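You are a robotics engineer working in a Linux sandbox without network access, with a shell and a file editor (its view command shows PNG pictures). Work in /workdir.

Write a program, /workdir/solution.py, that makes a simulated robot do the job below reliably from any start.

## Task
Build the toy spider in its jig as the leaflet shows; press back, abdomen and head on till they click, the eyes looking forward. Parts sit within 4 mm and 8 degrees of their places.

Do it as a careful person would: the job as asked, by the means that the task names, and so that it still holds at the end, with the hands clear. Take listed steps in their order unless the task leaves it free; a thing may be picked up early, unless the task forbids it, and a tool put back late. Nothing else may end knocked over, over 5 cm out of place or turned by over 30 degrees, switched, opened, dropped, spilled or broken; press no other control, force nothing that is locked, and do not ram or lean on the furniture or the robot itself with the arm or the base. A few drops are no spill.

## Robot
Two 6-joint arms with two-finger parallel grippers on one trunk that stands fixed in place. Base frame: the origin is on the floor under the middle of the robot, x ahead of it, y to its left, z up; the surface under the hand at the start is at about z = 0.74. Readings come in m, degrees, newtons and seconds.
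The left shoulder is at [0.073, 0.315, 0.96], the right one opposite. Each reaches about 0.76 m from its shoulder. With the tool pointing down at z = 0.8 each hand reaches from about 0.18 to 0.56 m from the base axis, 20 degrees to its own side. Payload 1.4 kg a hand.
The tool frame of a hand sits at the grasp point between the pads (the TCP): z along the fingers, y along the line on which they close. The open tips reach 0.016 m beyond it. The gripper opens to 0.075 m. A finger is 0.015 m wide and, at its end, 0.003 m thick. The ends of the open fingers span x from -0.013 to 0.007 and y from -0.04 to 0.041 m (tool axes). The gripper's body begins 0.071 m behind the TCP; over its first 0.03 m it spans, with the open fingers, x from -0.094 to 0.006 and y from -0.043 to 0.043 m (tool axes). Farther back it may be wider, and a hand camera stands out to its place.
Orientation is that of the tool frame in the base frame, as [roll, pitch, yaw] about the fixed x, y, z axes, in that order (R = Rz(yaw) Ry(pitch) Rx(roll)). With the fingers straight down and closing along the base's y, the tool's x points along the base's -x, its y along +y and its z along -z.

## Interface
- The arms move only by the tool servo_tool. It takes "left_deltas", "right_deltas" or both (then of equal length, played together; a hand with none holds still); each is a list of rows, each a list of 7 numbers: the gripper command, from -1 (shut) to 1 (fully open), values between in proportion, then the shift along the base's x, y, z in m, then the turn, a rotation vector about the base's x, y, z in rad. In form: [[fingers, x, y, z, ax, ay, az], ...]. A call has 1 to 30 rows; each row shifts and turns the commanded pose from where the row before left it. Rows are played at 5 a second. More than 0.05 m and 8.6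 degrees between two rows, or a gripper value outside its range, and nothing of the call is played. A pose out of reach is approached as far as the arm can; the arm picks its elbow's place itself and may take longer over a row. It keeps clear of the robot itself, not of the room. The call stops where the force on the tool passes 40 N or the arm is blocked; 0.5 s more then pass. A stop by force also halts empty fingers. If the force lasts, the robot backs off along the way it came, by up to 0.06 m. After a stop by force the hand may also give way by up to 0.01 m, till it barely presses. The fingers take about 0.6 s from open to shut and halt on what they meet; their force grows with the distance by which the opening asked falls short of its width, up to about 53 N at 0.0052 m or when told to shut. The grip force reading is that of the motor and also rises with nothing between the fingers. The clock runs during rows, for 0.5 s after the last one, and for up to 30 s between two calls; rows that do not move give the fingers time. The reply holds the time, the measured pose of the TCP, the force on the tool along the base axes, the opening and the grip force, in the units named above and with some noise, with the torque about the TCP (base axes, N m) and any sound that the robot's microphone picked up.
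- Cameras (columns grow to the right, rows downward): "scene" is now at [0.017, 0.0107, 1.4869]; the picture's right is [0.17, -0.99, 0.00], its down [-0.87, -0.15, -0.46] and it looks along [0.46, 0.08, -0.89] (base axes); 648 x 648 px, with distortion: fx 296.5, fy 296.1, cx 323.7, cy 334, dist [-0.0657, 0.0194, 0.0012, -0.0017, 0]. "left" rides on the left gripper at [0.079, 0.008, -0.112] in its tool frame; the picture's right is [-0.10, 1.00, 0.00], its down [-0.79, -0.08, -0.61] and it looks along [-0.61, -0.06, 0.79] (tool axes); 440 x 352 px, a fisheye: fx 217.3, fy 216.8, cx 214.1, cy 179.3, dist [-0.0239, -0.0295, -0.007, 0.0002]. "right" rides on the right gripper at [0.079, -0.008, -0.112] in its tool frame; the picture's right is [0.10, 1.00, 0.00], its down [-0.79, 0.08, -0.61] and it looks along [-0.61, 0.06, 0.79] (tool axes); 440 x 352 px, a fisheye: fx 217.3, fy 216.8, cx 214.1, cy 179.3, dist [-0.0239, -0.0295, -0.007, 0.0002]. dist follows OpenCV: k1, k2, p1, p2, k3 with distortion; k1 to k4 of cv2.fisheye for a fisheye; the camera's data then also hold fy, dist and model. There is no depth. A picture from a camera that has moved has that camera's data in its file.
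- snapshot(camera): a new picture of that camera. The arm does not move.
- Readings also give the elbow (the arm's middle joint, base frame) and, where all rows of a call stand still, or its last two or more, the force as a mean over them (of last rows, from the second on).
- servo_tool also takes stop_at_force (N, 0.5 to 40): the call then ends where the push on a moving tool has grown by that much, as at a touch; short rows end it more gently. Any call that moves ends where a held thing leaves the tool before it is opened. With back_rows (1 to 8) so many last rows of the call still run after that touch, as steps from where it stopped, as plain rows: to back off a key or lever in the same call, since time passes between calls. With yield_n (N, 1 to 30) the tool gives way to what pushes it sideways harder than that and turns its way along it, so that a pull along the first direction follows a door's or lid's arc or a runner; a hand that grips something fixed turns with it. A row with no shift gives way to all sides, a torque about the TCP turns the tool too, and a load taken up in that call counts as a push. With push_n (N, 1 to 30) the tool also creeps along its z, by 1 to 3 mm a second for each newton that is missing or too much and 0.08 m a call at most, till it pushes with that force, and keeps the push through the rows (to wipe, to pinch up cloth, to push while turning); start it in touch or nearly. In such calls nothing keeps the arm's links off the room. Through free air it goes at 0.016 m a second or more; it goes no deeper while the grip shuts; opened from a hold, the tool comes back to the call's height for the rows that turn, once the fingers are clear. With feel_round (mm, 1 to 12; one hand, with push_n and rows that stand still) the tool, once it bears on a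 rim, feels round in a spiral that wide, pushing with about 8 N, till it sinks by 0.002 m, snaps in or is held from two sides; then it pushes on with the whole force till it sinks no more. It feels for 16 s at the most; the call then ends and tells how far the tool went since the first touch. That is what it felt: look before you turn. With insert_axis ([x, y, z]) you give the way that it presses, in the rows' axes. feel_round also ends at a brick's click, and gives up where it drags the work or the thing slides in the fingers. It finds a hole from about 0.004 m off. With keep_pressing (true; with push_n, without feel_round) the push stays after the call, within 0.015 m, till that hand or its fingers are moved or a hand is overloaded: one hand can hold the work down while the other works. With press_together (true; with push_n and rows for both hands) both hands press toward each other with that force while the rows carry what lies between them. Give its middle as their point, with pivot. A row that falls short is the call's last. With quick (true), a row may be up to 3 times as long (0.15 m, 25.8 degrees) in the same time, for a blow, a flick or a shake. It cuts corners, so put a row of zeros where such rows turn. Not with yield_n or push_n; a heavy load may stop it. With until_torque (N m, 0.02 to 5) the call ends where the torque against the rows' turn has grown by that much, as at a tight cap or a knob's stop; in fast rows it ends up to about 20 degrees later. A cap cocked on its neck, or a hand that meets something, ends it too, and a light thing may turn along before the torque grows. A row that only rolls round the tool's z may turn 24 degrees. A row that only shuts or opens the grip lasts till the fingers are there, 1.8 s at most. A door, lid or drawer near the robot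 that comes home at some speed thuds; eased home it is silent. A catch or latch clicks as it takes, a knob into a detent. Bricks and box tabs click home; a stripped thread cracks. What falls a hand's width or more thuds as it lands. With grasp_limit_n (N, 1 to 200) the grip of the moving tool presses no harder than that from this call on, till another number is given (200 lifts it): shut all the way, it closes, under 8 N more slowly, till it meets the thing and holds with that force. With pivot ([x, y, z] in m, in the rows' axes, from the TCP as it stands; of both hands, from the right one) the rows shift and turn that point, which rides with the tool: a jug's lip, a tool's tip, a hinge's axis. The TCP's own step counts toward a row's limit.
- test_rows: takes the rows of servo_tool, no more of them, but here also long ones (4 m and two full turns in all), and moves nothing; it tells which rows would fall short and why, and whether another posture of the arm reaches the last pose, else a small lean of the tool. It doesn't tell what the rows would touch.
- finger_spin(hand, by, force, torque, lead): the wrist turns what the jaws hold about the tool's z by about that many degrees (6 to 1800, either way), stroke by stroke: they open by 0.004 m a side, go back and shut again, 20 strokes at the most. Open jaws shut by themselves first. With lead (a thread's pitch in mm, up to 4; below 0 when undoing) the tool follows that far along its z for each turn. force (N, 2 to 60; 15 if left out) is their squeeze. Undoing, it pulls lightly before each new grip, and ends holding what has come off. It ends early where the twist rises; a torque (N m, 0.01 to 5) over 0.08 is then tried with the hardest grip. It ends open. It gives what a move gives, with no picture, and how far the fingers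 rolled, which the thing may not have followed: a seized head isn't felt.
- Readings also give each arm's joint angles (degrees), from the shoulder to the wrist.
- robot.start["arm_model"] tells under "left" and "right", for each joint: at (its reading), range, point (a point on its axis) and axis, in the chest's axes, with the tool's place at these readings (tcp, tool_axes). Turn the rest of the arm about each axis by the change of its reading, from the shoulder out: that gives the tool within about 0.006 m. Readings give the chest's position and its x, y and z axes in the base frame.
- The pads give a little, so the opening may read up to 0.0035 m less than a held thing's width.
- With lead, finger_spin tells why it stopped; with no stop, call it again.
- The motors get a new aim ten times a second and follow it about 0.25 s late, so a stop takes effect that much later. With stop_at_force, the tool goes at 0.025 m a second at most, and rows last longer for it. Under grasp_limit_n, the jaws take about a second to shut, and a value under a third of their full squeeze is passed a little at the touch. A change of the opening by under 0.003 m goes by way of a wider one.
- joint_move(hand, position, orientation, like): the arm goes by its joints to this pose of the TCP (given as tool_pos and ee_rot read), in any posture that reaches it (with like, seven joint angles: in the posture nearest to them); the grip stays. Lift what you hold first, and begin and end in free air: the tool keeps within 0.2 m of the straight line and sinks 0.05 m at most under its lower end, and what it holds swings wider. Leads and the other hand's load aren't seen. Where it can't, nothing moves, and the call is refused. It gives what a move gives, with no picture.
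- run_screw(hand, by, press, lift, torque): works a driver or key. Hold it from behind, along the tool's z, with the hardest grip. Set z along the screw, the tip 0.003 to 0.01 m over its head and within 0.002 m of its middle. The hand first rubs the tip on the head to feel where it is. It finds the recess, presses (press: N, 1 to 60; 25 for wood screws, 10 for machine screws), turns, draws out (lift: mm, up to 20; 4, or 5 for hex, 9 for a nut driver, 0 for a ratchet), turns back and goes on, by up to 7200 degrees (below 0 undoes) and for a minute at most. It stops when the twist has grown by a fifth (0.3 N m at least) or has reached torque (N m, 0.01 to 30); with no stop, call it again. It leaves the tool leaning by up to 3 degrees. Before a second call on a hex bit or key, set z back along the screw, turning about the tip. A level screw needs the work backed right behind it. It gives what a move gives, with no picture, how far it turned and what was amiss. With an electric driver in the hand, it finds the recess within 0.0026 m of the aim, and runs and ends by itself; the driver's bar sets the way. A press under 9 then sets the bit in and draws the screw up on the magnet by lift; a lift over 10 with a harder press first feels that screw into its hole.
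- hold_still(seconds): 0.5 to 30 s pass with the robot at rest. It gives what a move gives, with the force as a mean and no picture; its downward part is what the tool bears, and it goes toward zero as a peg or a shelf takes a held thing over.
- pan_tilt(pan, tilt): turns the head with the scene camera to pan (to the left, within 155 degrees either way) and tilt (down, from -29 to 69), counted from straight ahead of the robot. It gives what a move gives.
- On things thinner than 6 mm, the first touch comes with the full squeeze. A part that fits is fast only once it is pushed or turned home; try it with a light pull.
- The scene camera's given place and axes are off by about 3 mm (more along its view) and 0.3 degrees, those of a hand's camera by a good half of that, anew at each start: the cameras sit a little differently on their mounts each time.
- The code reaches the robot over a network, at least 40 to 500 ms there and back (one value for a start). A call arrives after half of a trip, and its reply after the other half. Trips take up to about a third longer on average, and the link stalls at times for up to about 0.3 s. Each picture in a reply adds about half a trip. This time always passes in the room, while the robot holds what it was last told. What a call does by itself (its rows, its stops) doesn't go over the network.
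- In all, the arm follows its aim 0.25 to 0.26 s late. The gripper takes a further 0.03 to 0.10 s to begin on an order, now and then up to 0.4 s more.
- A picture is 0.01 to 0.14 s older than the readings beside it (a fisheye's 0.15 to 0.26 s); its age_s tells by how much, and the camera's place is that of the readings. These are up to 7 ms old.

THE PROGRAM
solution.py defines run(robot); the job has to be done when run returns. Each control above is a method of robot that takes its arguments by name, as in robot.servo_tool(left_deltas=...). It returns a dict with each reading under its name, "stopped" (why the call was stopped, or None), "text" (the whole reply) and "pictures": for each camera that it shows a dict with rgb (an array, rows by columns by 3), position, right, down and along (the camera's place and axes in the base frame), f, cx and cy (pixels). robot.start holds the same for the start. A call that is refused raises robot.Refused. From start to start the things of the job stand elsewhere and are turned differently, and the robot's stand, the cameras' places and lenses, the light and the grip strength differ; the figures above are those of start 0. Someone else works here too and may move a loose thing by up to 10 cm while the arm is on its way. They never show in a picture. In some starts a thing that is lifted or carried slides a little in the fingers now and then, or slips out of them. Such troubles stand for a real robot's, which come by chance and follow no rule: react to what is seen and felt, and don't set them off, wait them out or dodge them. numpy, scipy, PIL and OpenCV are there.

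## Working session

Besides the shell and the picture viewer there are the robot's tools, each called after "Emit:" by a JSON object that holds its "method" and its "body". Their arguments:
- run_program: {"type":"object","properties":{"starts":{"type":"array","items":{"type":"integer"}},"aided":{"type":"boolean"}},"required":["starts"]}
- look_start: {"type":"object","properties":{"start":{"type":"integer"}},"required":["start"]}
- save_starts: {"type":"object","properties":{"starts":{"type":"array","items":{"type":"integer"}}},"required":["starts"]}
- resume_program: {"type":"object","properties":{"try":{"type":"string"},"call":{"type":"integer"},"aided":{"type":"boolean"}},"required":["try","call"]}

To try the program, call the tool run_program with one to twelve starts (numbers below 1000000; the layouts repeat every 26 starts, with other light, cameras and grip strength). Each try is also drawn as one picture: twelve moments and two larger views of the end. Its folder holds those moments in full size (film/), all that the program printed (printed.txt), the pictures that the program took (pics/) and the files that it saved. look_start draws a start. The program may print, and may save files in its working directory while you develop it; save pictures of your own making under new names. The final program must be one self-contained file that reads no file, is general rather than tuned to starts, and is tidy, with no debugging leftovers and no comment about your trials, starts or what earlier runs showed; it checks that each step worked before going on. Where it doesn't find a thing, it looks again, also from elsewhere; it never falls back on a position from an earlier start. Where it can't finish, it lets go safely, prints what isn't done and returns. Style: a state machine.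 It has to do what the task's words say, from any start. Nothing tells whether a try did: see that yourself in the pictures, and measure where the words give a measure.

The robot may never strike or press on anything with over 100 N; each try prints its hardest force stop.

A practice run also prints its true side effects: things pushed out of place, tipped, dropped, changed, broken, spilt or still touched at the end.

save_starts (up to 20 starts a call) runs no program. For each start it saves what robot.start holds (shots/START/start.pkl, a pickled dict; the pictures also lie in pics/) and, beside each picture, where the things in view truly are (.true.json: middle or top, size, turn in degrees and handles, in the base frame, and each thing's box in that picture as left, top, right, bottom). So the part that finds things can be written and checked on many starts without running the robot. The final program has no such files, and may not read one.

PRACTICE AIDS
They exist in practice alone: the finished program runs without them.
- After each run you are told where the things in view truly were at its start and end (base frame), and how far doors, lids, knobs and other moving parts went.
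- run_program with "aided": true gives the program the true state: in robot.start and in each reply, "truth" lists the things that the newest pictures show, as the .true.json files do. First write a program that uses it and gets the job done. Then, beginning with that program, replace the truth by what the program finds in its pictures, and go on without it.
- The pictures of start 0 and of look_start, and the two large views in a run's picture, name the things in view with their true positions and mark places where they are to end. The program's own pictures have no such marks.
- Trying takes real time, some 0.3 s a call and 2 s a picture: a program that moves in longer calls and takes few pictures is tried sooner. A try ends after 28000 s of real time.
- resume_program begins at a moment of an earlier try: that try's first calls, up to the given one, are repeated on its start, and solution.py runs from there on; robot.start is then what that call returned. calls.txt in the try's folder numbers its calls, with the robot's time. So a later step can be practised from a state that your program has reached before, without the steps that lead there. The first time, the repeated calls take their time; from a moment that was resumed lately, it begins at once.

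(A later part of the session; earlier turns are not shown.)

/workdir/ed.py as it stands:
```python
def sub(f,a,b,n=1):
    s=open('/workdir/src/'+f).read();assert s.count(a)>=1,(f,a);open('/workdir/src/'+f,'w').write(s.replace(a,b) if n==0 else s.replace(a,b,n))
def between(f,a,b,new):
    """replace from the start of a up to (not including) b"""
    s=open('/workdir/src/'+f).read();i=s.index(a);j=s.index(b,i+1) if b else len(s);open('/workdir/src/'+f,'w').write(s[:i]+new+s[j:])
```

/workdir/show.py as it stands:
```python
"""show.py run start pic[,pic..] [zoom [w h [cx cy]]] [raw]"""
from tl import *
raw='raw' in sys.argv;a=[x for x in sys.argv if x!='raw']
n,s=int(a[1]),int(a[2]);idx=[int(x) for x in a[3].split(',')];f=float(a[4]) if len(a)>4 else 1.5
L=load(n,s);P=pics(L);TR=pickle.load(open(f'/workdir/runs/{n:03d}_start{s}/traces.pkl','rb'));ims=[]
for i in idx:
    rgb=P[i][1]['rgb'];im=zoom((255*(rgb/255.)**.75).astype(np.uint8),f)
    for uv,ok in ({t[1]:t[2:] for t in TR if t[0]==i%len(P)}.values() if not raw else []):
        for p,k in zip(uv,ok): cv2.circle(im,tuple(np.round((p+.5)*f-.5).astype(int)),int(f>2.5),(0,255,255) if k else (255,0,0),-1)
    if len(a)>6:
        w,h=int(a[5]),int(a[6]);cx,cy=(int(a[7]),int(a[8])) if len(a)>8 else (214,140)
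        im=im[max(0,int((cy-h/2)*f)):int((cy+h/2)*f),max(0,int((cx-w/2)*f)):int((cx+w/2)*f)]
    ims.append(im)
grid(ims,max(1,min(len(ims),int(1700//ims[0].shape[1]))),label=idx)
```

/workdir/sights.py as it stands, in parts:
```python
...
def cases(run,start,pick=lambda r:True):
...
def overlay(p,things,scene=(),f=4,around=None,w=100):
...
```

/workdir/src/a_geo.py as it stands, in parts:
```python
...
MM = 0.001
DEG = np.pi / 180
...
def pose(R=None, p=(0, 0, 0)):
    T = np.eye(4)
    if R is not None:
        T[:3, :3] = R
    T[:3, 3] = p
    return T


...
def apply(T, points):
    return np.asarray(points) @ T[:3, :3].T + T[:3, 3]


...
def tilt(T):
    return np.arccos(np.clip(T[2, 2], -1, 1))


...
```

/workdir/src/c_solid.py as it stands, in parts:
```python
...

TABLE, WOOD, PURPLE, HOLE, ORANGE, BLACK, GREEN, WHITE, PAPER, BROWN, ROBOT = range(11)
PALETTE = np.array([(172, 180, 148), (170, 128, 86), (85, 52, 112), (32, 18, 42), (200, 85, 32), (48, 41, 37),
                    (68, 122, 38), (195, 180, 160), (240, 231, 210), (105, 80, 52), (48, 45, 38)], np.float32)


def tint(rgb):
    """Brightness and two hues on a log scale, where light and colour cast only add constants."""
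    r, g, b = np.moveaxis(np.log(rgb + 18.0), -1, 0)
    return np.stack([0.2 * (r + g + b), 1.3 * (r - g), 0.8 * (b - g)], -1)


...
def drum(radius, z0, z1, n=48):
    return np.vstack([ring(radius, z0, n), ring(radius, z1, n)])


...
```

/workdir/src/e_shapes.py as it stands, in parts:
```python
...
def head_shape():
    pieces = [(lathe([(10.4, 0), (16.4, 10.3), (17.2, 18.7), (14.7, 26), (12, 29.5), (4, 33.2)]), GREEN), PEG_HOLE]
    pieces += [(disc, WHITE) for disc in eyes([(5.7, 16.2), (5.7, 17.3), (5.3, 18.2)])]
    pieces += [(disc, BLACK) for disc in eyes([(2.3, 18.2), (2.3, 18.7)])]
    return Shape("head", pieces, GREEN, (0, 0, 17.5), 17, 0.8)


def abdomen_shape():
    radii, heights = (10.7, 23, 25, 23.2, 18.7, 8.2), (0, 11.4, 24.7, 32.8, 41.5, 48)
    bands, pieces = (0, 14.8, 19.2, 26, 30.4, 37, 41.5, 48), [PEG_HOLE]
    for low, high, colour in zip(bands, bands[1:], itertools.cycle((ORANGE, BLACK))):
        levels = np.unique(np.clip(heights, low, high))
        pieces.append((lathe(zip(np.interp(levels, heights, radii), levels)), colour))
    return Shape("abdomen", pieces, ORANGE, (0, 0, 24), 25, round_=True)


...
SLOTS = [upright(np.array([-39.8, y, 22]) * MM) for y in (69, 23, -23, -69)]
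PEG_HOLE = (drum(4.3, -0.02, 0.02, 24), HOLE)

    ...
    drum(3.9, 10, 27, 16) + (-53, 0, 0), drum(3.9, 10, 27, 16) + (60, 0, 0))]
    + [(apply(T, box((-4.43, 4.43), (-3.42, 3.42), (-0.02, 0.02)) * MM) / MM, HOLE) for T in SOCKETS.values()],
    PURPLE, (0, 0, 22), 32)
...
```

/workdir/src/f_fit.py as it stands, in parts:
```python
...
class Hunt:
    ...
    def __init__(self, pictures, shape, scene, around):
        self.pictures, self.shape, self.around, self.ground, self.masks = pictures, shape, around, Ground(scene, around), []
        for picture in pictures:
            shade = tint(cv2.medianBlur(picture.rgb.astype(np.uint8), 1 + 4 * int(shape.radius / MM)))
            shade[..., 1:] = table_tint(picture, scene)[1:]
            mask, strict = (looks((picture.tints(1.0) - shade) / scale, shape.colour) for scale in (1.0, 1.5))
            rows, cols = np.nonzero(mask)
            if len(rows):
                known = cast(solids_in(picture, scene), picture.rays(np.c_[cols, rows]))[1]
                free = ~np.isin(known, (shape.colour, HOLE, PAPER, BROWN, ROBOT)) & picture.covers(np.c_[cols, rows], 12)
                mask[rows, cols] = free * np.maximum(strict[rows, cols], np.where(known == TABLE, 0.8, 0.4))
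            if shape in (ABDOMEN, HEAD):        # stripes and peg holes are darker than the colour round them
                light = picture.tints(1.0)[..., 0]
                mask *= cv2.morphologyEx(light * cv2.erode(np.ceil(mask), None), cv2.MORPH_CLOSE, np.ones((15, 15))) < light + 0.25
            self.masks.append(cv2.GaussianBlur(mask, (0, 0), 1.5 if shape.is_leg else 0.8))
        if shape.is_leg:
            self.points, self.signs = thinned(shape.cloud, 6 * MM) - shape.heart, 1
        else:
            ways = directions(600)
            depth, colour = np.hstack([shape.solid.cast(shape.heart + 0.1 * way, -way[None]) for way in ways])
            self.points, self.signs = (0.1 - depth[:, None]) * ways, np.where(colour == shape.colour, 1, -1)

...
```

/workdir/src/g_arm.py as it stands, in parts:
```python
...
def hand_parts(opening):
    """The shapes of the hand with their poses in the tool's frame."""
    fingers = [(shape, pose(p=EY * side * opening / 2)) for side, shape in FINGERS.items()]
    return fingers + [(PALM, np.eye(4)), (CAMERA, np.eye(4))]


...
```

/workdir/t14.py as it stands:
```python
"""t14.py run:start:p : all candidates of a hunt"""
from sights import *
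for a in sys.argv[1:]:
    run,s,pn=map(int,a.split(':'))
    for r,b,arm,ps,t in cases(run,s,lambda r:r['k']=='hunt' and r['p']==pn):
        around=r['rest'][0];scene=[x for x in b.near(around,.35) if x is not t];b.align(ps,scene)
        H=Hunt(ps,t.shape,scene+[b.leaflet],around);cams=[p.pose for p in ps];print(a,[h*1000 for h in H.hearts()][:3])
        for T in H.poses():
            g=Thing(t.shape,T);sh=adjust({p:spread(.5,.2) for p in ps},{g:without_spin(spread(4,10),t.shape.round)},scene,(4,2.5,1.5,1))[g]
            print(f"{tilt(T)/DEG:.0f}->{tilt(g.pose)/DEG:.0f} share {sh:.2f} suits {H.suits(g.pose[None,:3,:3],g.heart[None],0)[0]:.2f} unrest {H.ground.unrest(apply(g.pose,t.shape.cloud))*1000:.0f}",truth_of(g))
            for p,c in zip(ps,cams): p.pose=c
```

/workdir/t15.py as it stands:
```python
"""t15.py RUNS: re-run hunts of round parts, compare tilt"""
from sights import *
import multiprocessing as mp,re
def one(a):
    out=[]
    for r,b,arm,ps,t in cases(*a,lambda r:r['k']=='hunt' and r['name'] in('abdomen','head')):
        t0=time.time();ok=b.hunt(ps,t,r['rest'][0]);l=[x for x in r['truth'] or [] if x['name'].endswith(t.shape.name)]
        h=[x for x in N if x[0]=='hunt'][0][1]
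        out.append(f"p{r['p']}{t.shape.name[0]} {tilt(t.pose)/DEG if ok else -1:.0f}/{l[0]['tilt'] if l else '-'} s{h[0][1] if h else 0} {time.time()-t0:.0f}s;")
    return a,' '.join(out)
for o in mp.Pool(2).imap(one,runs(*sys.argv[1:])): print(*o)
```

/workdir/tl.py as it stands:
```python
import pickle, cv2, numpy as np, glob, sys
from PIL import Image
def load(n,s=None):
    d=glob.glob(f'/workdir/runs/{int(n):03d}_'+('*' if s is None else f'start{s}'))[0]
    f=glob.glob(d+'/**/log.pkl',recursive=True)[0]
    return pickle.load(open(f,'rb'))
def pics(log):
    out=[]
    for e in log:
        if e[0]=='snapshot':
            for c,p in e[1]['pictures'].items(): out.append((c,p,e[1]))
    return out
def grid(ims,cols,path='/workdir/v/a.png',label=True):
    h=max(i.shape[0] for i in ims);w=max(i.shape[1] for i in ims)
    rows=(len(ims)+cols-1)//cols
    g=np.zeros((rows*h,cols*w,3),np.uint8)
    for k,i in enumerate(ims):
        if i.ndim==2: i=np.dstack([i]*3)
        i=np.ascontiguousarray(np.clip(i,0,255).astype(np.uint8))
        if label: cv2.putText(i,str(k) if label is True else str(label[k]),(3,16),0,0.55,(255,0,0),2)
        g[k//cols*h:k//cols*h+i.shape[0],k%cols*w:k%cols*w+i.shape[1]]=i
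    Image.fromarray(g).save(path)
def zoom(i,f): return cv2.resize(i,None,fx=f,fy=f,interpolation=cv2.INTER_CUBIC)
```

```bash
cd /workdir && head -14 t16.py > t17.py && cat >> t17.py <<'E'
            if tilt(g.pose)>85*DEG: ims+=[overlay(p,[g],scene,8,g.heart,50) for p in ps]
            for p,c in zip(ps,cams): p.pose=c
grid(ims,4)
E
python3 t17.py 21:0:171 21:0:183 21:0:190 >/dev/null; sed -n 12,80p dev.py
```

```text
            for c,p in e[1]['pictures'].items():
                q=Picture(p);q.cam=c;q.read=last;q.truth=e[1].get('truth');out.append(q)
        elif 'left_tool_pos' in e[1]: last=e[1]
    return out
def toolT(r,h): return pose(Rotation.from_euler('xyz',r[h+'_ee_rot'],degrees=True).as_matrix(),r[h+'_tool_pos'])
def draw(pic,items,f=3,crop=None,gam=0.7):
    im=zoom((255*(pic.rgb/255)**gam).astype(np.uint8),f)
    for o,T in items:
        uv=pic.project(apply(T,o.points))
        ok=(np.abs(o.misses(T))<1)&(o.weight>0.2) if hasattr(o,'found') else np.ones(len(uv),bool)
        for p,k in zip(uv,ok):
            cv2.circle(im,tuple(np.round((p+0.5)*f-0.5).astype(int)),1,(0,255,255) if k else (255,0,0),-1)
    if crop is not None:
        x,y,w,h=crop; x=int(np.clip(x,0,pic.rgb.shape[1]-w));y=int(np.clip(y,0,pic.rgb.shape[0]-h)); im=im[y*f:(y+h)*f,x*f:(x+w)*f]
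    return im
def on_plane(pic,C,uv,z):
    d=pic.rays(uv)@C[:3,:3].T
    return C[:3,3]+d*((z-C[2,3])/d[:,2])[:,None]
def gn(fun,x,wfun,prior=None,its=4,eps=1e-5,c=0.6):
    for it in range(its):
        r=fun(x);J=np.array([(fun(x+eps*e)-r)/eps for e in np.eye(len(x))]).T
        w=wfun/(1+(r/c)**2)
        H=J.T@(J*w[:,None]);g=J.T@(w*r)
        if prior is not None: H=H+np.diag(prior);g=g+prior*x
        x=x-np.linalg.solve(H,g)
    return x,H
def fit(pic,solids,T,others,reaches=(6,3,1.5,1)):
    for reach in reaches:
        O=[Outline(pic,s,T,[(t,T) for t in solids if t is not s]+others) for s in solids]
        for o in O:o.match(T,reach)
        x,H=gn(lambda x:np.concatenate([o.misses(T@nudge(x)) for o in O]),np.zeros(6),np.concatenate([o.weight for o in O]),np.r_[[1/0.01**2]*3,[1/0.05**2]*3],c=reach/2.5)
        T=T@nudge(x)
    return T,O
def coarse(pic,solid,T,others,span=7):
    o=Outline(pic,solid,T,others,most=150)
    g=np.arange(-span,span+.1,0.7)*DEG
    F=facing(unit(T[:3,3]))
    Ts=[pose(rot(F@[a,b,c]))@T for a in g for b in g for c in np.array([-4,0,4])*DEG]
    s=o.scores(Ts);return Ts[s.argmax()],s.max()
def crude_hand(w):
    P=[]
    for sg in(1,-1):
        P.append((np.vstack([box([-2,8],[sg*(w/2-2),sg*(w/2+5)],[18]),box([-65,-8],[sg*(w/2-2),sg*(w/2+35)],[-40]),box([-70,-8],[sg*(w/2-2),sg*(w/2+35)],[-72])]),ROBOT))
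    P.append((box([-94,6],[-55,55],[-60,-200]),ROBOT))
    return Solid(P,20)
def regrow(o,solid,pieces):
    c=np.vstack([k for k,_ in pieces])*MM
    a,b=c[solid.ends[o.index,0]],c[solid.ends[o.index,1]]
    return a+solid.share[o.index]*(b-a)
def shape_step(build,P,free,solids,obs,c=0.5,sig=3.0):
    """obs: list of ([(k,outline,Tlocal)],T); one Schur step on shape params (+ per colour edge bias)"""
    n=len(free);builds=[build({**P,f:P[f]+0.01}) for f in free]
    Hs=np.eye(n)/sig**2;gs=np.zeros(n);rr=[]
    for O,T in obs:
        f=lambda x:np.concatenate([o.misses(T@nudge(x)@L) for k,o,L in O])
        r=f(np.zeros(6));w=np.concatenate([o.weight for k,o,L in O])/(1+(r/c)**2)
        Jp=np.array([(f(1e-5*e)-r)/1e-5 for e in np.eye(6)]).T
        Js=[]
        for b in builds:
            col=[]
            for k,o,L in O:
                old=o.points;o.points=regrow(o,solids[k],b[k]);col.append(o.misses(T@L));o.points=old
            Js.append((np.concatenate(col)-r)/0.01)
        Js=np.array(Js).T
        A=Jp.T@(Jp*w[:,None])+np.eye(6)*10;B=Jp.T@(Js*w[:,None]);Ai=np.linalg.inv(A)
        Hs+=Js.T@(Js*w[:,None])-B.T@Ai@B;gs+=Js.T@(w*r)-B.T@Ai@(Jp.T@(w*r));rr.append(r[w>0.05])
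    d=-np.linalg.solve(Hs,gs)
    for f,x in zip(free,d):P[f]=round(P[f]+float(x),3)
    return np.median(np.abs(np.concatenate(rr)))*1.48
```

View /workdir/v/a.png

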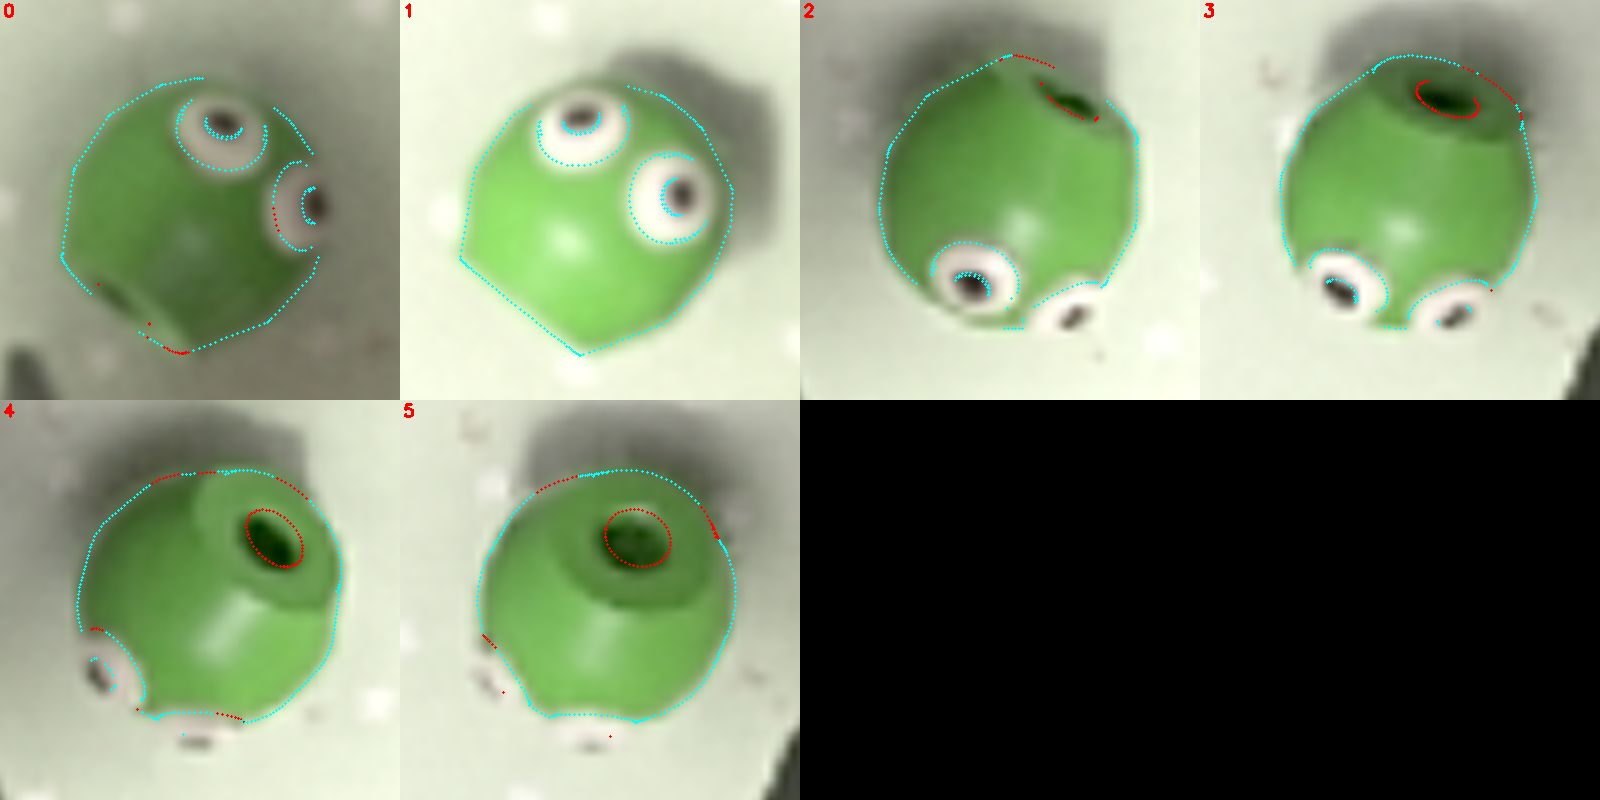

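```bash
cd /workdir && python3 - <<'E'
from ed import *
sub('c_solid.py','''GREEN, WHITE, PAPER, BROWN, ROBOT = range(11)''','''GREEN, DARK_GREEN, WHITE, PAPER, BROWN, ROBOT = range(12)''')
sub('c_solid.py','''                    (68, 122, 38), (195, 180, 160), (240, 231, 210), (105, 80, 52), (48, 45, 38)], np.float32)''','''                    (68, 122, 38), (20, 48, 8), (195, 180, 160), (240, 231, 210), (105, 80, 52), (48, 45, 38)], np.float32)''')
sub('e_shapes.py','''GREEN), PEG_HOLE]''','''GREEN),
              (PEG_HOLE, DARK_GREEN)]''')
sub('e_shapes.py',''', [PEG_HOLE]''',''', [(PEG_HOLE, BLACK)]''')
sub('e_shapes.py','''PEG_HOLE = (drum(4.3, -0.02, 0.02, 24), HOLE)''','''PEG_HOLE = drum(4.3, -0.02, 0.02, 24)''')
E
timeout 570 python3 t15.py 21
```

```text
(21, 0) p97a -1/0 s0.33 5s; p99a 0/0 s0.8 5s; p107a 113/111 s0.96 5s; p114a 148/147 s0.79 5s; p124a 154/152 s0.77 6s; p128a 154/152 s0.76 6s; p132a 153/152 s0.78 6s; p136a 153/152 s0.78 6s; p140a 154/152 s0.78 5s; p150a 159/85 s0.75 5s; p158a 0/0 s0.8 7s; p171h 118/119 s0.96 12s; p176h 117/119 s0.95 10s; p183h 46/90 s0.89 10s; p190h 0/119 s0.81 10s;
(21, 11) 
(21, 13) 
```

```bash
cd /workdir && awk '/^c454 /{k=1} k' runs/021_start0/notes.txt | grep -v "settle\|STATE\|miss\|MISS\|align\|hunt\|down" | cut -c1-170 | sed 's/loose \([0-9.]*\) [a-z]* \[[^]]*\]/loose \1/; s/z0.7[0-9]* //' | awk 'NR<14 || (NR>25 && NR<45) || NR>68'
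```

```text
c454 p114 FOUND 153.38 -1.72 TRUE d[ 2.2 -4.1 -1.1] dyaw 38 tilt 147
c456 p114 ===== abdomen right False 28 50.00 58.40
c459 p115 loose 0.69 part [ 2.6 -6.8  0.7  0.6  5.3 -3.4] TRUE d[ 2.  3. -1.] dyaw 40 tilt 147
c461 p116 loose 0.49 part [ 3.3 -1.5  1.   4.6  7.  -0. ] TRUE d[ 1.5  2.6 -0.9] dyaw 38 tilt 147
c462 p116 at grasp [ 16.9   2.6 -14.1  -2.    3.1  -1. ] 20.10
c463 p116 closed 0.00 16.05
c465 p116 ===== abdomen right False 22 50.00 57.41
c468 p117 loose 0.74 part [ 4.6 11.5  0.3  3.3  0.4  0.6] TRUE d[ 2.   0.7 -1. ] dyaw 35 tilt 152
c468 p117 ===== abdomen right False 24 50.00 57.48
c471 p118 loose 0.81 part [ 3.1 -3.7  0.5 10.2  8.   0. ] TRUE d[ 2.3  0.1 -1.1] dyaw 35 tilt 152
c473 p118 ===== abdomen left False 31 50.00 58.18
c476 p119 loose 0.79 part [-1.1  7.1  0.1 -9.5  1.3 -6.8] TRUE d[ 4.  -3.  -1.3] dyaw 41 tilt 152
c478 p120 loose 0.70 part [  1.2   7.5  -1.2 -14.4   4.8   0.6] TRUE d[ 4.7 -4.6 -1.5] dyaw 39 tilt 152
c534 p132 FOUND 155.24 1.85 TRUE d[ 2.2 -2.5 -1.2] dyaw 90 tilt 152
c536 p132 ===== abdomen right False 24 50.00 48.44
c539 p133 loose 0.15 part [ 0.2  3.9 -1.  -4.2 -0.4  0.7] TRUE d[ 1.7 -4.9 -1. ] dyaw 90 tilt 152
c539 p133 TROUBLE the abdomen is not seen where it was
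c552 p136 FOUND 155.67 1.52 TRUE d[ 2.3 -2.6 -1.1] dyaw -162 tilt 152
c554 p136 ===== abdomen right False 23 50.00 48.73
c557 p137 loose 0.25 part [ 7.3 -8.3  1.3  9.5 11.1 -4.7] TRUE d[-0.  2. -1.] dyaw -158 tilt 152
c557 p137 TROUBLE the abdomen is not seen where it was
c570 p140 FOUND 153.51 2.56 TRUE d[ 0.8 -2.7 -1.1] dyaw 39 tilt 152
c572 p140 ===== abdomen right False 30 50.00 59.65
c575 p141 loose 0.59 part [-0.8 -3.  -0.4 -1.8 -0.7  2.6] TRUE d[ 1.1  0.6 -1. ] dyaw 36 tilt 152
c577 p142 loose 0.47 part [ 0.9 -0.9  0.8  2.8  4.   1.8] TRUE d[ 1.5  0.2 -0.9] dyaw 33 tilt 152
c579 p142 at grasp [ 4.3  0.3 -2.8 -0.6  0.8 -0.6] 6.70
c580 p142 closed 48.70 6.10
c582 p143 held 0.41 [-5.7  0.1  3.2  1.1  4.9  1.5] 48.70
c582 p143 lifted TRUE d[ 1.9 -1.2 -1.2] dyaw 33 tilt 151
c586 p144 held 0.27 [-6.9  0.4  4.9  1.3  3.3  1.8] 48.70
c586 p144 TROUBLE the abdomen has slid too far in the fingers
c590 p145 held 0.24 [-6.9  0.2  4.2  1.3  3.8  1.9] 48.70
c719 p160 closed 46.70 2.32
c721 p161 held 0.96 [ 0.4  0.8 -0.1  0.5  0.  -0.8] 46.70
c721 p161 lifted TRUE d[ 3.2 -3.  -0.5] dyaw 122 tilt 0
c724 p162 held 0.93 [ 0.2  0.8  0.3  0.6  0.3 -0.8] 46.70
c724 p162 jig 0.92 0.71 [-1.5  0.8  1.8 -0.5 -0.  -0.1] belly [ 0.3  0.  -0.1]
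c724 p162 load [-3.3  2.5 69.3 -0.7  0.4  0.2] TRUE d[ 4.3 -4.1  0.7] z0.852 dyaw 122 tilt 1
c726 p163 held 0.95 [ 0.2  0.8  0.2  0.7  0.1 -0.8] 46.70
c726 p163 jig 0.78 0.60 [ 0.7 -1.2  0.   0.1  0.1  0. ] belly [ 0.3  0.2 -0. ]
c726 p163 load [-3.5  0.8 17.9 -0.1 -0.1  0.4] TRUE d[ 3.4 -4.4  0.1] z0.8 dyaw 122 tilt 1
c729 p163 PRESS 0 3.00 5.83 6.69
c730 p163 TEXT None heard: snap
c730 p163 PRESS 0 0.00 0.10 1.47
c733 p164 jig 0.81 0.60 [-0.5  0.3 -1.4  0.1 -0.   0. ] belly [ 0.3 -0.3 -0.1]
c733 p164 FITTED abdomen 0.92 [-0.4  0.3 -0.3  0.1  0.  -0. ] TRUE d[ 3.1 -4.9  0.3] dyaw 122 tilt 0
c733 p164 ===== head left True 1 34.00 15.00
c737 p165 eyes -5.00 0.60
c737 p165 loose 0.91 part [ 4.3 -8.6  0.   0.   0.  -4. ] TRUE d[ 4.7 -3.4 -0.6] dyaw -1 tilt 0
c739 p166 eyes 0.00 0.45
c739 p166 loose 0.91 part [ 1.  -0.5  0.   0.   0.  -0.4] TRUE d[ 3.6 -2.9 -0.6] dyaw -1 tilt 0
c741 p167 eyes 0.00 0.45
c741 p167 loose 0.92 part [ 0.5 -0.3  0.   0.   0.   0. ] TRUE d[ 3.1 -2.6 -0.6] dyaw -1 tilt 0
c742 p167 at grasp [-0.8 -0.2  0.5  0.  -0.1  0.1] 1.90
c743 p167 closed 32.80 1.99
c745 p168 held 0.83 [ 1.5  0.1 -2.1  0.1 -0.6  0.1] 32.80
c745 p168 lifted TRUE d[ 3.4 -2.4 -2.7] dyaw -0 tilt 0
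c747 p168 DROP head [483.1 151.3 843.1]
c748 p168 TROUBLE the head slipped out of the fingers
c760 p171 FOUND 117.97 1.26 TRUE d[ 2.9 -4.7 -0.3] dyaw 160 tilt 119
c763 p171 ===== head left False 8 34.00 15.00
c767 p172 loose 0.64 part [-3.4 -0.9 -1.5  0.4  6.  -0. ] TRUE d[ 7.1 -3.9 -0.3] dyaw 152 tilt 119
c769 p173 loose 0.41 part [ -2.   -0.2   3.7   1.4 -13.5   7.8] TRUE d[ 6.6 -2.  -0.6] dyaw 158 tilt 119
c769 p173 TROUBLE the head is not seen where it was
c783 p176 FOUND 117.28 1.12 TRUE d[ 3.3 -3.7 -0.3] dyaw 157 tilt 119
c786 p176 ===== head left False 8 34.00 15.00
c790 p177 loose 0.68 part [-4.1 -0.  -1.7 -0.7  6.5 -0.1] TRUE d[ 8.2 -3.6 -0.3] dyaw 150 tilt 119
c792 p178 loose 0.49 part [ 0.1 -0.9 -0.7 -3.2  1.9  1.9] TRUE d[ 8.1 -1.9 -0.3] dyaw 149 tilt 119
c794 p178 at grasp [-0.3  0.1 -0.2  0.2 -0.1 -0. ] 1.70
c795 p178 closed 34.20 1.31
c797 p179 held 0.46 [ 1.2  0.1 -2.6 -0.1  0.4 -0.3] 34.20
c797 p179 lifted TRUE d[ 5.8 -1.8 -1.7] dyaw 148 tilt 117
c800 p180 held 0.53 [ 2.5  0.  -4.3  0.2  0.1 -0.1] 34.20
c800 p180 load [ 70.7  23.7 -43.8  -1.    0.2  -0.2] TRUE d[ 2.8 -2.7 -1.6] z0.842 dyaw 156 tilt 124
c821 p183 FOUND 45.71 1.93 TRUE d[ 3.7 -4.4 -2. ] dyaw 169 tilt 90
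c823 p183 ===== head right False 4 34.00 55.67
c827 p184 loose 0.89 part [ 0.9  1.5 -1.1  5.2  1.6 -1.9] TRUE d[ 2.1 -4.8 -2. ] dyaw 172 tilt 90
c829 p185 loose 0.80 part [-0.4  1.   0.6 -3.8 -0.9  0.5] TRUE d[ 2.8 -6.6 -1.8] dyaw 171 tilt 90
c831 p185 at grasp [-0.3 -0.3 -0.4 -0.1 -0.  -0.3] 1.20
c832 p185 closed 32.80 1.02
c834 p186 held 0.77 [-0.7 -0.2 -1.   0.2 -1.   0.8] 32.80
c834 p186 lifted TRUE d[ 3.3 -7.9 -3.5] dyaw 171 tilt 91
c837 p187 held 0.79 [ 0.3 -0.2 -1.8  0.6  0.1  1.2] 32.80
c837 p187 load [ 4.5 -1.5 84.2 -0.2 -1.4 -0.1] TRUE d[ 0.4 -4.5 -3.8] z0.837 dyaw -179 tilt 132
c856 p190 FOUND 41.17 2.23 TRUE d[ 3.6 -6.2 -2.2] dyaw -142 tilt 119
c858 p190 ===== head right False 19 34.00 41.17
c861 p191 loose 0.63 part [ 1.3 -1.  -1.4  4.9  6.4  3.1] TRUE d[ 0.9 -3.6 -2.1] dyaw -143 tilt 119
c863 p192 loose 0.58 part [-0.4 -2.2  0.4 -6.4 -0.5 -4.7] TRUE d[ 1.1 -3.7 -2. ] dyaw -139 tilt 119
c867 p192 at grasp [ 0.3 -1.   0.2 -0.   0.1  0.1] 1.90
c868 p192 closed 35.70 1.57
c870 p193 held 0.56 [-0.7 -0.1  0.2  0.9 -1.4 -0.4] 35.70
c870 p193 lifted TRUE d[ 0.9 -2.2 -2.5] dyaw -139 tilt 118
c873 p194 held 0.49 [ 0.9  1.  -2.1  2.  -0.2 -0.8] 35.70
c873 p194 TROUBLE the head has slid too far in the fingers
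c877 p195 held 0.51 [ 1.7  0.8 -3.1  2.9 -0.9 -1.1] 35.70
c877 p195 TROUBLE the head has slid too far in the fingers
c881 p196 held 0.53 [ 2.3  0.6 -3.6  3.4 -2.4 -1.4] 35.70
c881 p196 TROUBLE the head has slid too far in the fingers
c885 p197 held 0.54 [ 2.5  0.6 -3.8  3.9 -3.1 -1.5] 35.70
c885 p197 TROUBLE the head has slid too far in the fingers
c918 p198 cpu 345.99
```

```bash
cd /workdir && cat > t18.py <<'E'
from sights import *
for a in sys.argv[1:]:
    run,s,pn=map(int,a.split(':'))
    for r,b,arm,ps,t in cases(run,s,lambda r:r['p']==pn and r['k']=='sight'):
        print(a,arm.name,arm.pose[:3,3]*1000,'z',arm.pose[:3,2]*100,'x',arm.pose[:3,0]*100,'y',arm.pose[:3,1]*100,arm.joints/DEG,[round(apply(arm.pose@P,s.solid.corners)[:,2].min()*1000-740) for s,P in hand_parts(arm.width)])
E
python3 t18.py 21:0:116 21:0:142 21:0:133; python3 show.py 21 0 116,133,142,173 1.1; python3 -c "
from tl import *
L=load(21,0);print(L[462][1]['text'][:900])"
```

```text
21:0:116 right [310.2  27.  786. ] z [-63.4  42.  -64.9] x [-50.   41.7  75.9] y [58.9 80.6 -5.5] [31.  71.1 60.6 77.8 45.5 57.3] [30, 25, 16, 113]
21:0:142 right [315.2  34.6 789.8] z [-37.4  61.2 -69.7] x [-36.3  59.5  71.7] y [85.3 52.1 -0.1] [30.4 51.3 97.  35.5 43.1 88. ] [33, 33, 30, 124]
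21:0:133 right [314.4  33.9 841.9] z [-21.8  80.7 -54.9] x [ 14.2 -53.  -83.6] y [-96.6 -26.    0.1] [ 36.4  27.3 115.8  10.6  38.  -55. ] [90, 90, 127, 85]
t: 966.1
left_tool_pos: [0.2677, 0.454, 0.9579]
left_ee_rot: [-177.9, 0.2, -178.6]
left_force: [1.0, 1.6, -0.4]
left_moment: [0.01, 0.01, -0.01]
left_width: 0.0104
left_grasp_force: 0.1
left_joint angles: [-32.7, 6.2, 0.0, 103.1, 71.7, 88.1, -31.3]
left_elbow: [0.1011, 0.3262, 1.2221]
right_tool_pos: [0.3276, 0.0262, 0.8004]
right_ee_rot: [-173.8, -63.0, 136.7]
right_force: [4.2, -9.1, 20.1]
right_moment: [-0.9, -2.51, -1.09]
right_width: 0.0693
right_grasp_force: 0.1
right_joint angles: [29.2, 80.4, 0.0, 49.4, 89.5, 35.6, 47.9]
right_elbow: [0.305, -0.163, 1.004]
right joints allow a turn about the tool's z of: [60.0, -10.0]
chest position: [-0.0002, -0.0002, 0.9598]
chest axes: [[1.0, 0.0, 0.0003], [0.0, 1.0, 0.0002], [-0.0003, -0.0002, 1.0]]
head pan, tilt: [9.6, 62.3]
```

View /workdir/v/a.png

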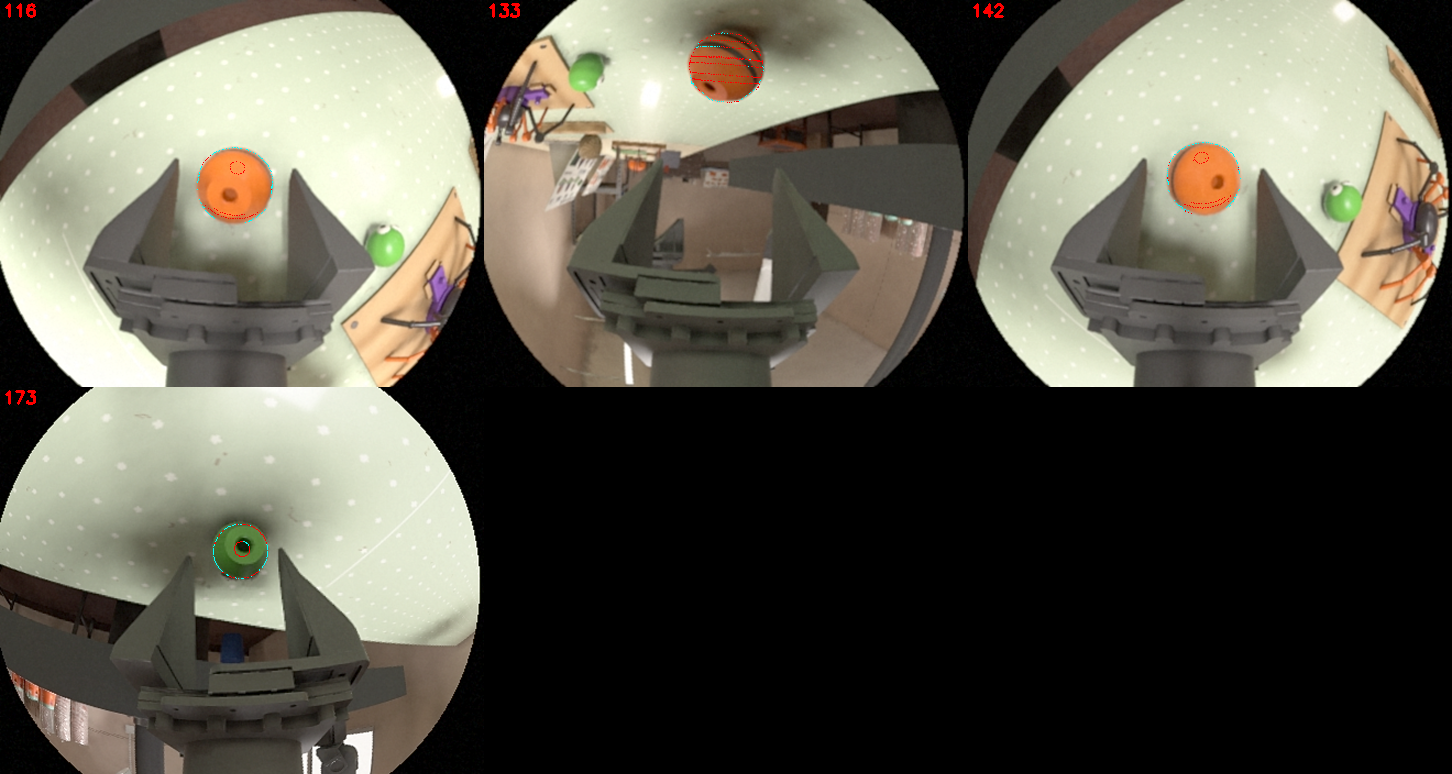

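```bash
cd /workdir && python3 - <<'E'
from ed import *
between('c_solid.py','TABLE, WOOD,','def tint','''TABLE, WOOD, PURPLE, DARK_PURPLE, ORANGE, DARK_ORANGE, GREEN, DARK_GREEN, BLACK, WHITE, PAPER, BROWN, ROBOT = range(13)
PALETTE = np.array([(172, 180, 148), (170, 128, 86), (85, 52, 112), (32, 18, 42), (200, 85, 32), (110, 42, 12),
                    (68, 122, 38), (20, 48, 8), (48, 41, 37), (195, 180, 160), (240, 231, 210), (105, 80, 52),
                    (48, 45, 38)], np.float32)


''')
sub('e_shapes.py','(PEG_HOLE, BLACK)','(PEG_HOLE, DARK_ORANGE)')
sub('e_shapes.py','/ MM, HOLE)','/ MM, DARK_PURPLE)')
sub('f_fit.py','(shape.colour, HOLE,','(shape.colour, DARK_PURPLE,')
E
cat ed.py; sed -n 1,14p src/c_solid.py; python3 t14.py 21:0:150 21:0:183 21:0:190 21:0:132| cut -c1-42
```

```text
def sub(f,a,b,n=1):
    s=open('/workdir/src/'+f).read();assert s.count(a)>=1,(f,a);open('/workdir/src/'+f,'w').write(s.replace(a,b) if n==0 else s.replace(a,b,n))
def between(f,a,b,new):
    """replace from the start of a up to (not including) b"""
    s=open('/workdir/src/'+f).read();i=s.index(a);j=s.index(b,i+1) if b else len(s);open('/workdir/src/'+f,'w').write(s[:i]+new+s[j:])
# ---------------------------------------------------------------- solids and their outlines

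TABLE, WOOD, PURPLE, DARK_PURPLE, ORANGE, DARK_ORANGE, GREEN, DARK_GREEN, BLACK, WHITE, PAPER, BROWN, ROBOT = range(13)
PALETTE = np.array([(172, 180, 148), (170, 128, 86), (85, 52, 112), (32, 18, 42), (200, 85, 32), (110, 42, 12),
                    (68, 122, 38), (20, 48, 8), (48, 41, 37), (195, 180, 160), (240, 231, 210), (105, 80, 52),
                    (48, 45, 38)], np.float32)


def tint(rgb):
    """Brightness and two hues on a log scale, where light and colour cast only add constants."""
    r, g, b = np.moveaxis(np.log(rgb + 18.0), -1, 0)
    return np.stack([0.2 * (r + g + b), 1.3 * (r - g), 0.8 * (b - g)], -1)


21:0:150 [array([296. , -21. , 759.2]), ar
163->162 share 0.66 suits 0.60 unrest 1 TR
161->156 share 0.72 suits 0.59 unrest 1 TR
159->155 share 0.74 suits 0.57 unrest 1 TR
158->155 share 0.71 suits 0.58 unrest 1 TR
161->155 share 0.72 suits 0.56 unrest 0 TR
159->157 share 0.69 suits 0.57 unrest 1 TR
87->85 share 0.74 suits 0.58 unrest 2 TRUE
153->153 share 0.65 suits 0.56 unrest 1 TR
10->11 share 0.26 suits 0.33 unrest 2 TRUE
6->25 share 0.32 suits 0.35 unrest 0 TRUE 
21:0:183 [array([293. ,  36. , 756.6]), ar
64->60 share 0.64 suits 0.90 unrest 5 TRUE
72->64 share 0.62 suits 0.90 unrest 6 TRUE
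40->46 share 0.89 suits 0.88 unrest 2 TRUE
58->61 share 0.71 suits 0.77 unrest 2 TRUE
61->55 share 0.65 suits 0.74 unrest 2 TRUE
61->55 share 0.60 suits 0.77 unrest 2 TRUE
65->41 share 0.63 suits 0.74 unrest 1 TRUE
65->57 share 0.58 suits 0.76 unrest 1 TRUE
6->18 share 0.77 suits 0.70 unrest 3 TRUE 
8->22 share 0.68 suits 0.70 unrest 1 TRUE 
7->11 share 0.66 suits 0.72 unrest 3 TRUE 
32->40 share 0.59 suits 0.78 unrest 6 TRUE
21:0:190 [array([299. ,  27. , 756.6]), ar
19->18 share 0.82 suits 0.84 unrest 3 TRUE
30->12 share 0.75 suits 0.83 unrest 3 TRUE
41->35 share 0.81 suits 0.83 unrest 2 TRUE
29->37 share 0.79 suits 0.83 unrest 5 TRUE
31->42 share 0.76 suits 0.82 unrest 4 TRUE
29->51 share 0.73 suits 0.82 unrest 5 TRUE
11->19 share 0.67 suits 0.83 unrest 2 TRUE
10->8 share 0.64 suits 0.84 unrest 3 TRUE 
8->7 share 0.78 suits 0.83 unrest 2 TRUE d
15->21 share 0.71 suits 0.84 unrest 4 TRUE
5->6 share 0.64 suits 0.83 unrest 2 TRUE d
31->27 share 0.70 suits 0.83 unrest 4 TRUE
21:0:132 [array([314. ,  45. , 759.2]), ar
158->153 share 0.85 suits 0.70 unrest 1 TR
159->154 share 0.84 suits 0.69 unrest 0 TR
161->153 share 0.84 suits 0.68 unrest 1 TR
145->150 share 0.67 suits 0.63 unrest 1 TR
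146->148 share 0.69 suits 0.63 unrest 1 TR
158->156 share 0.71 suits 0.62 unrest 2 TR
163->159 share 0.70 suits 0.61 unrest 1 TR
165->161 share 0.71 suits 0.61 unrest 1 TR
14->12 share 0.62 suits 0.56 unrest 1 TRUE
1->10 share 0.63 suits 0.56 unrest 2 TRUE 
```

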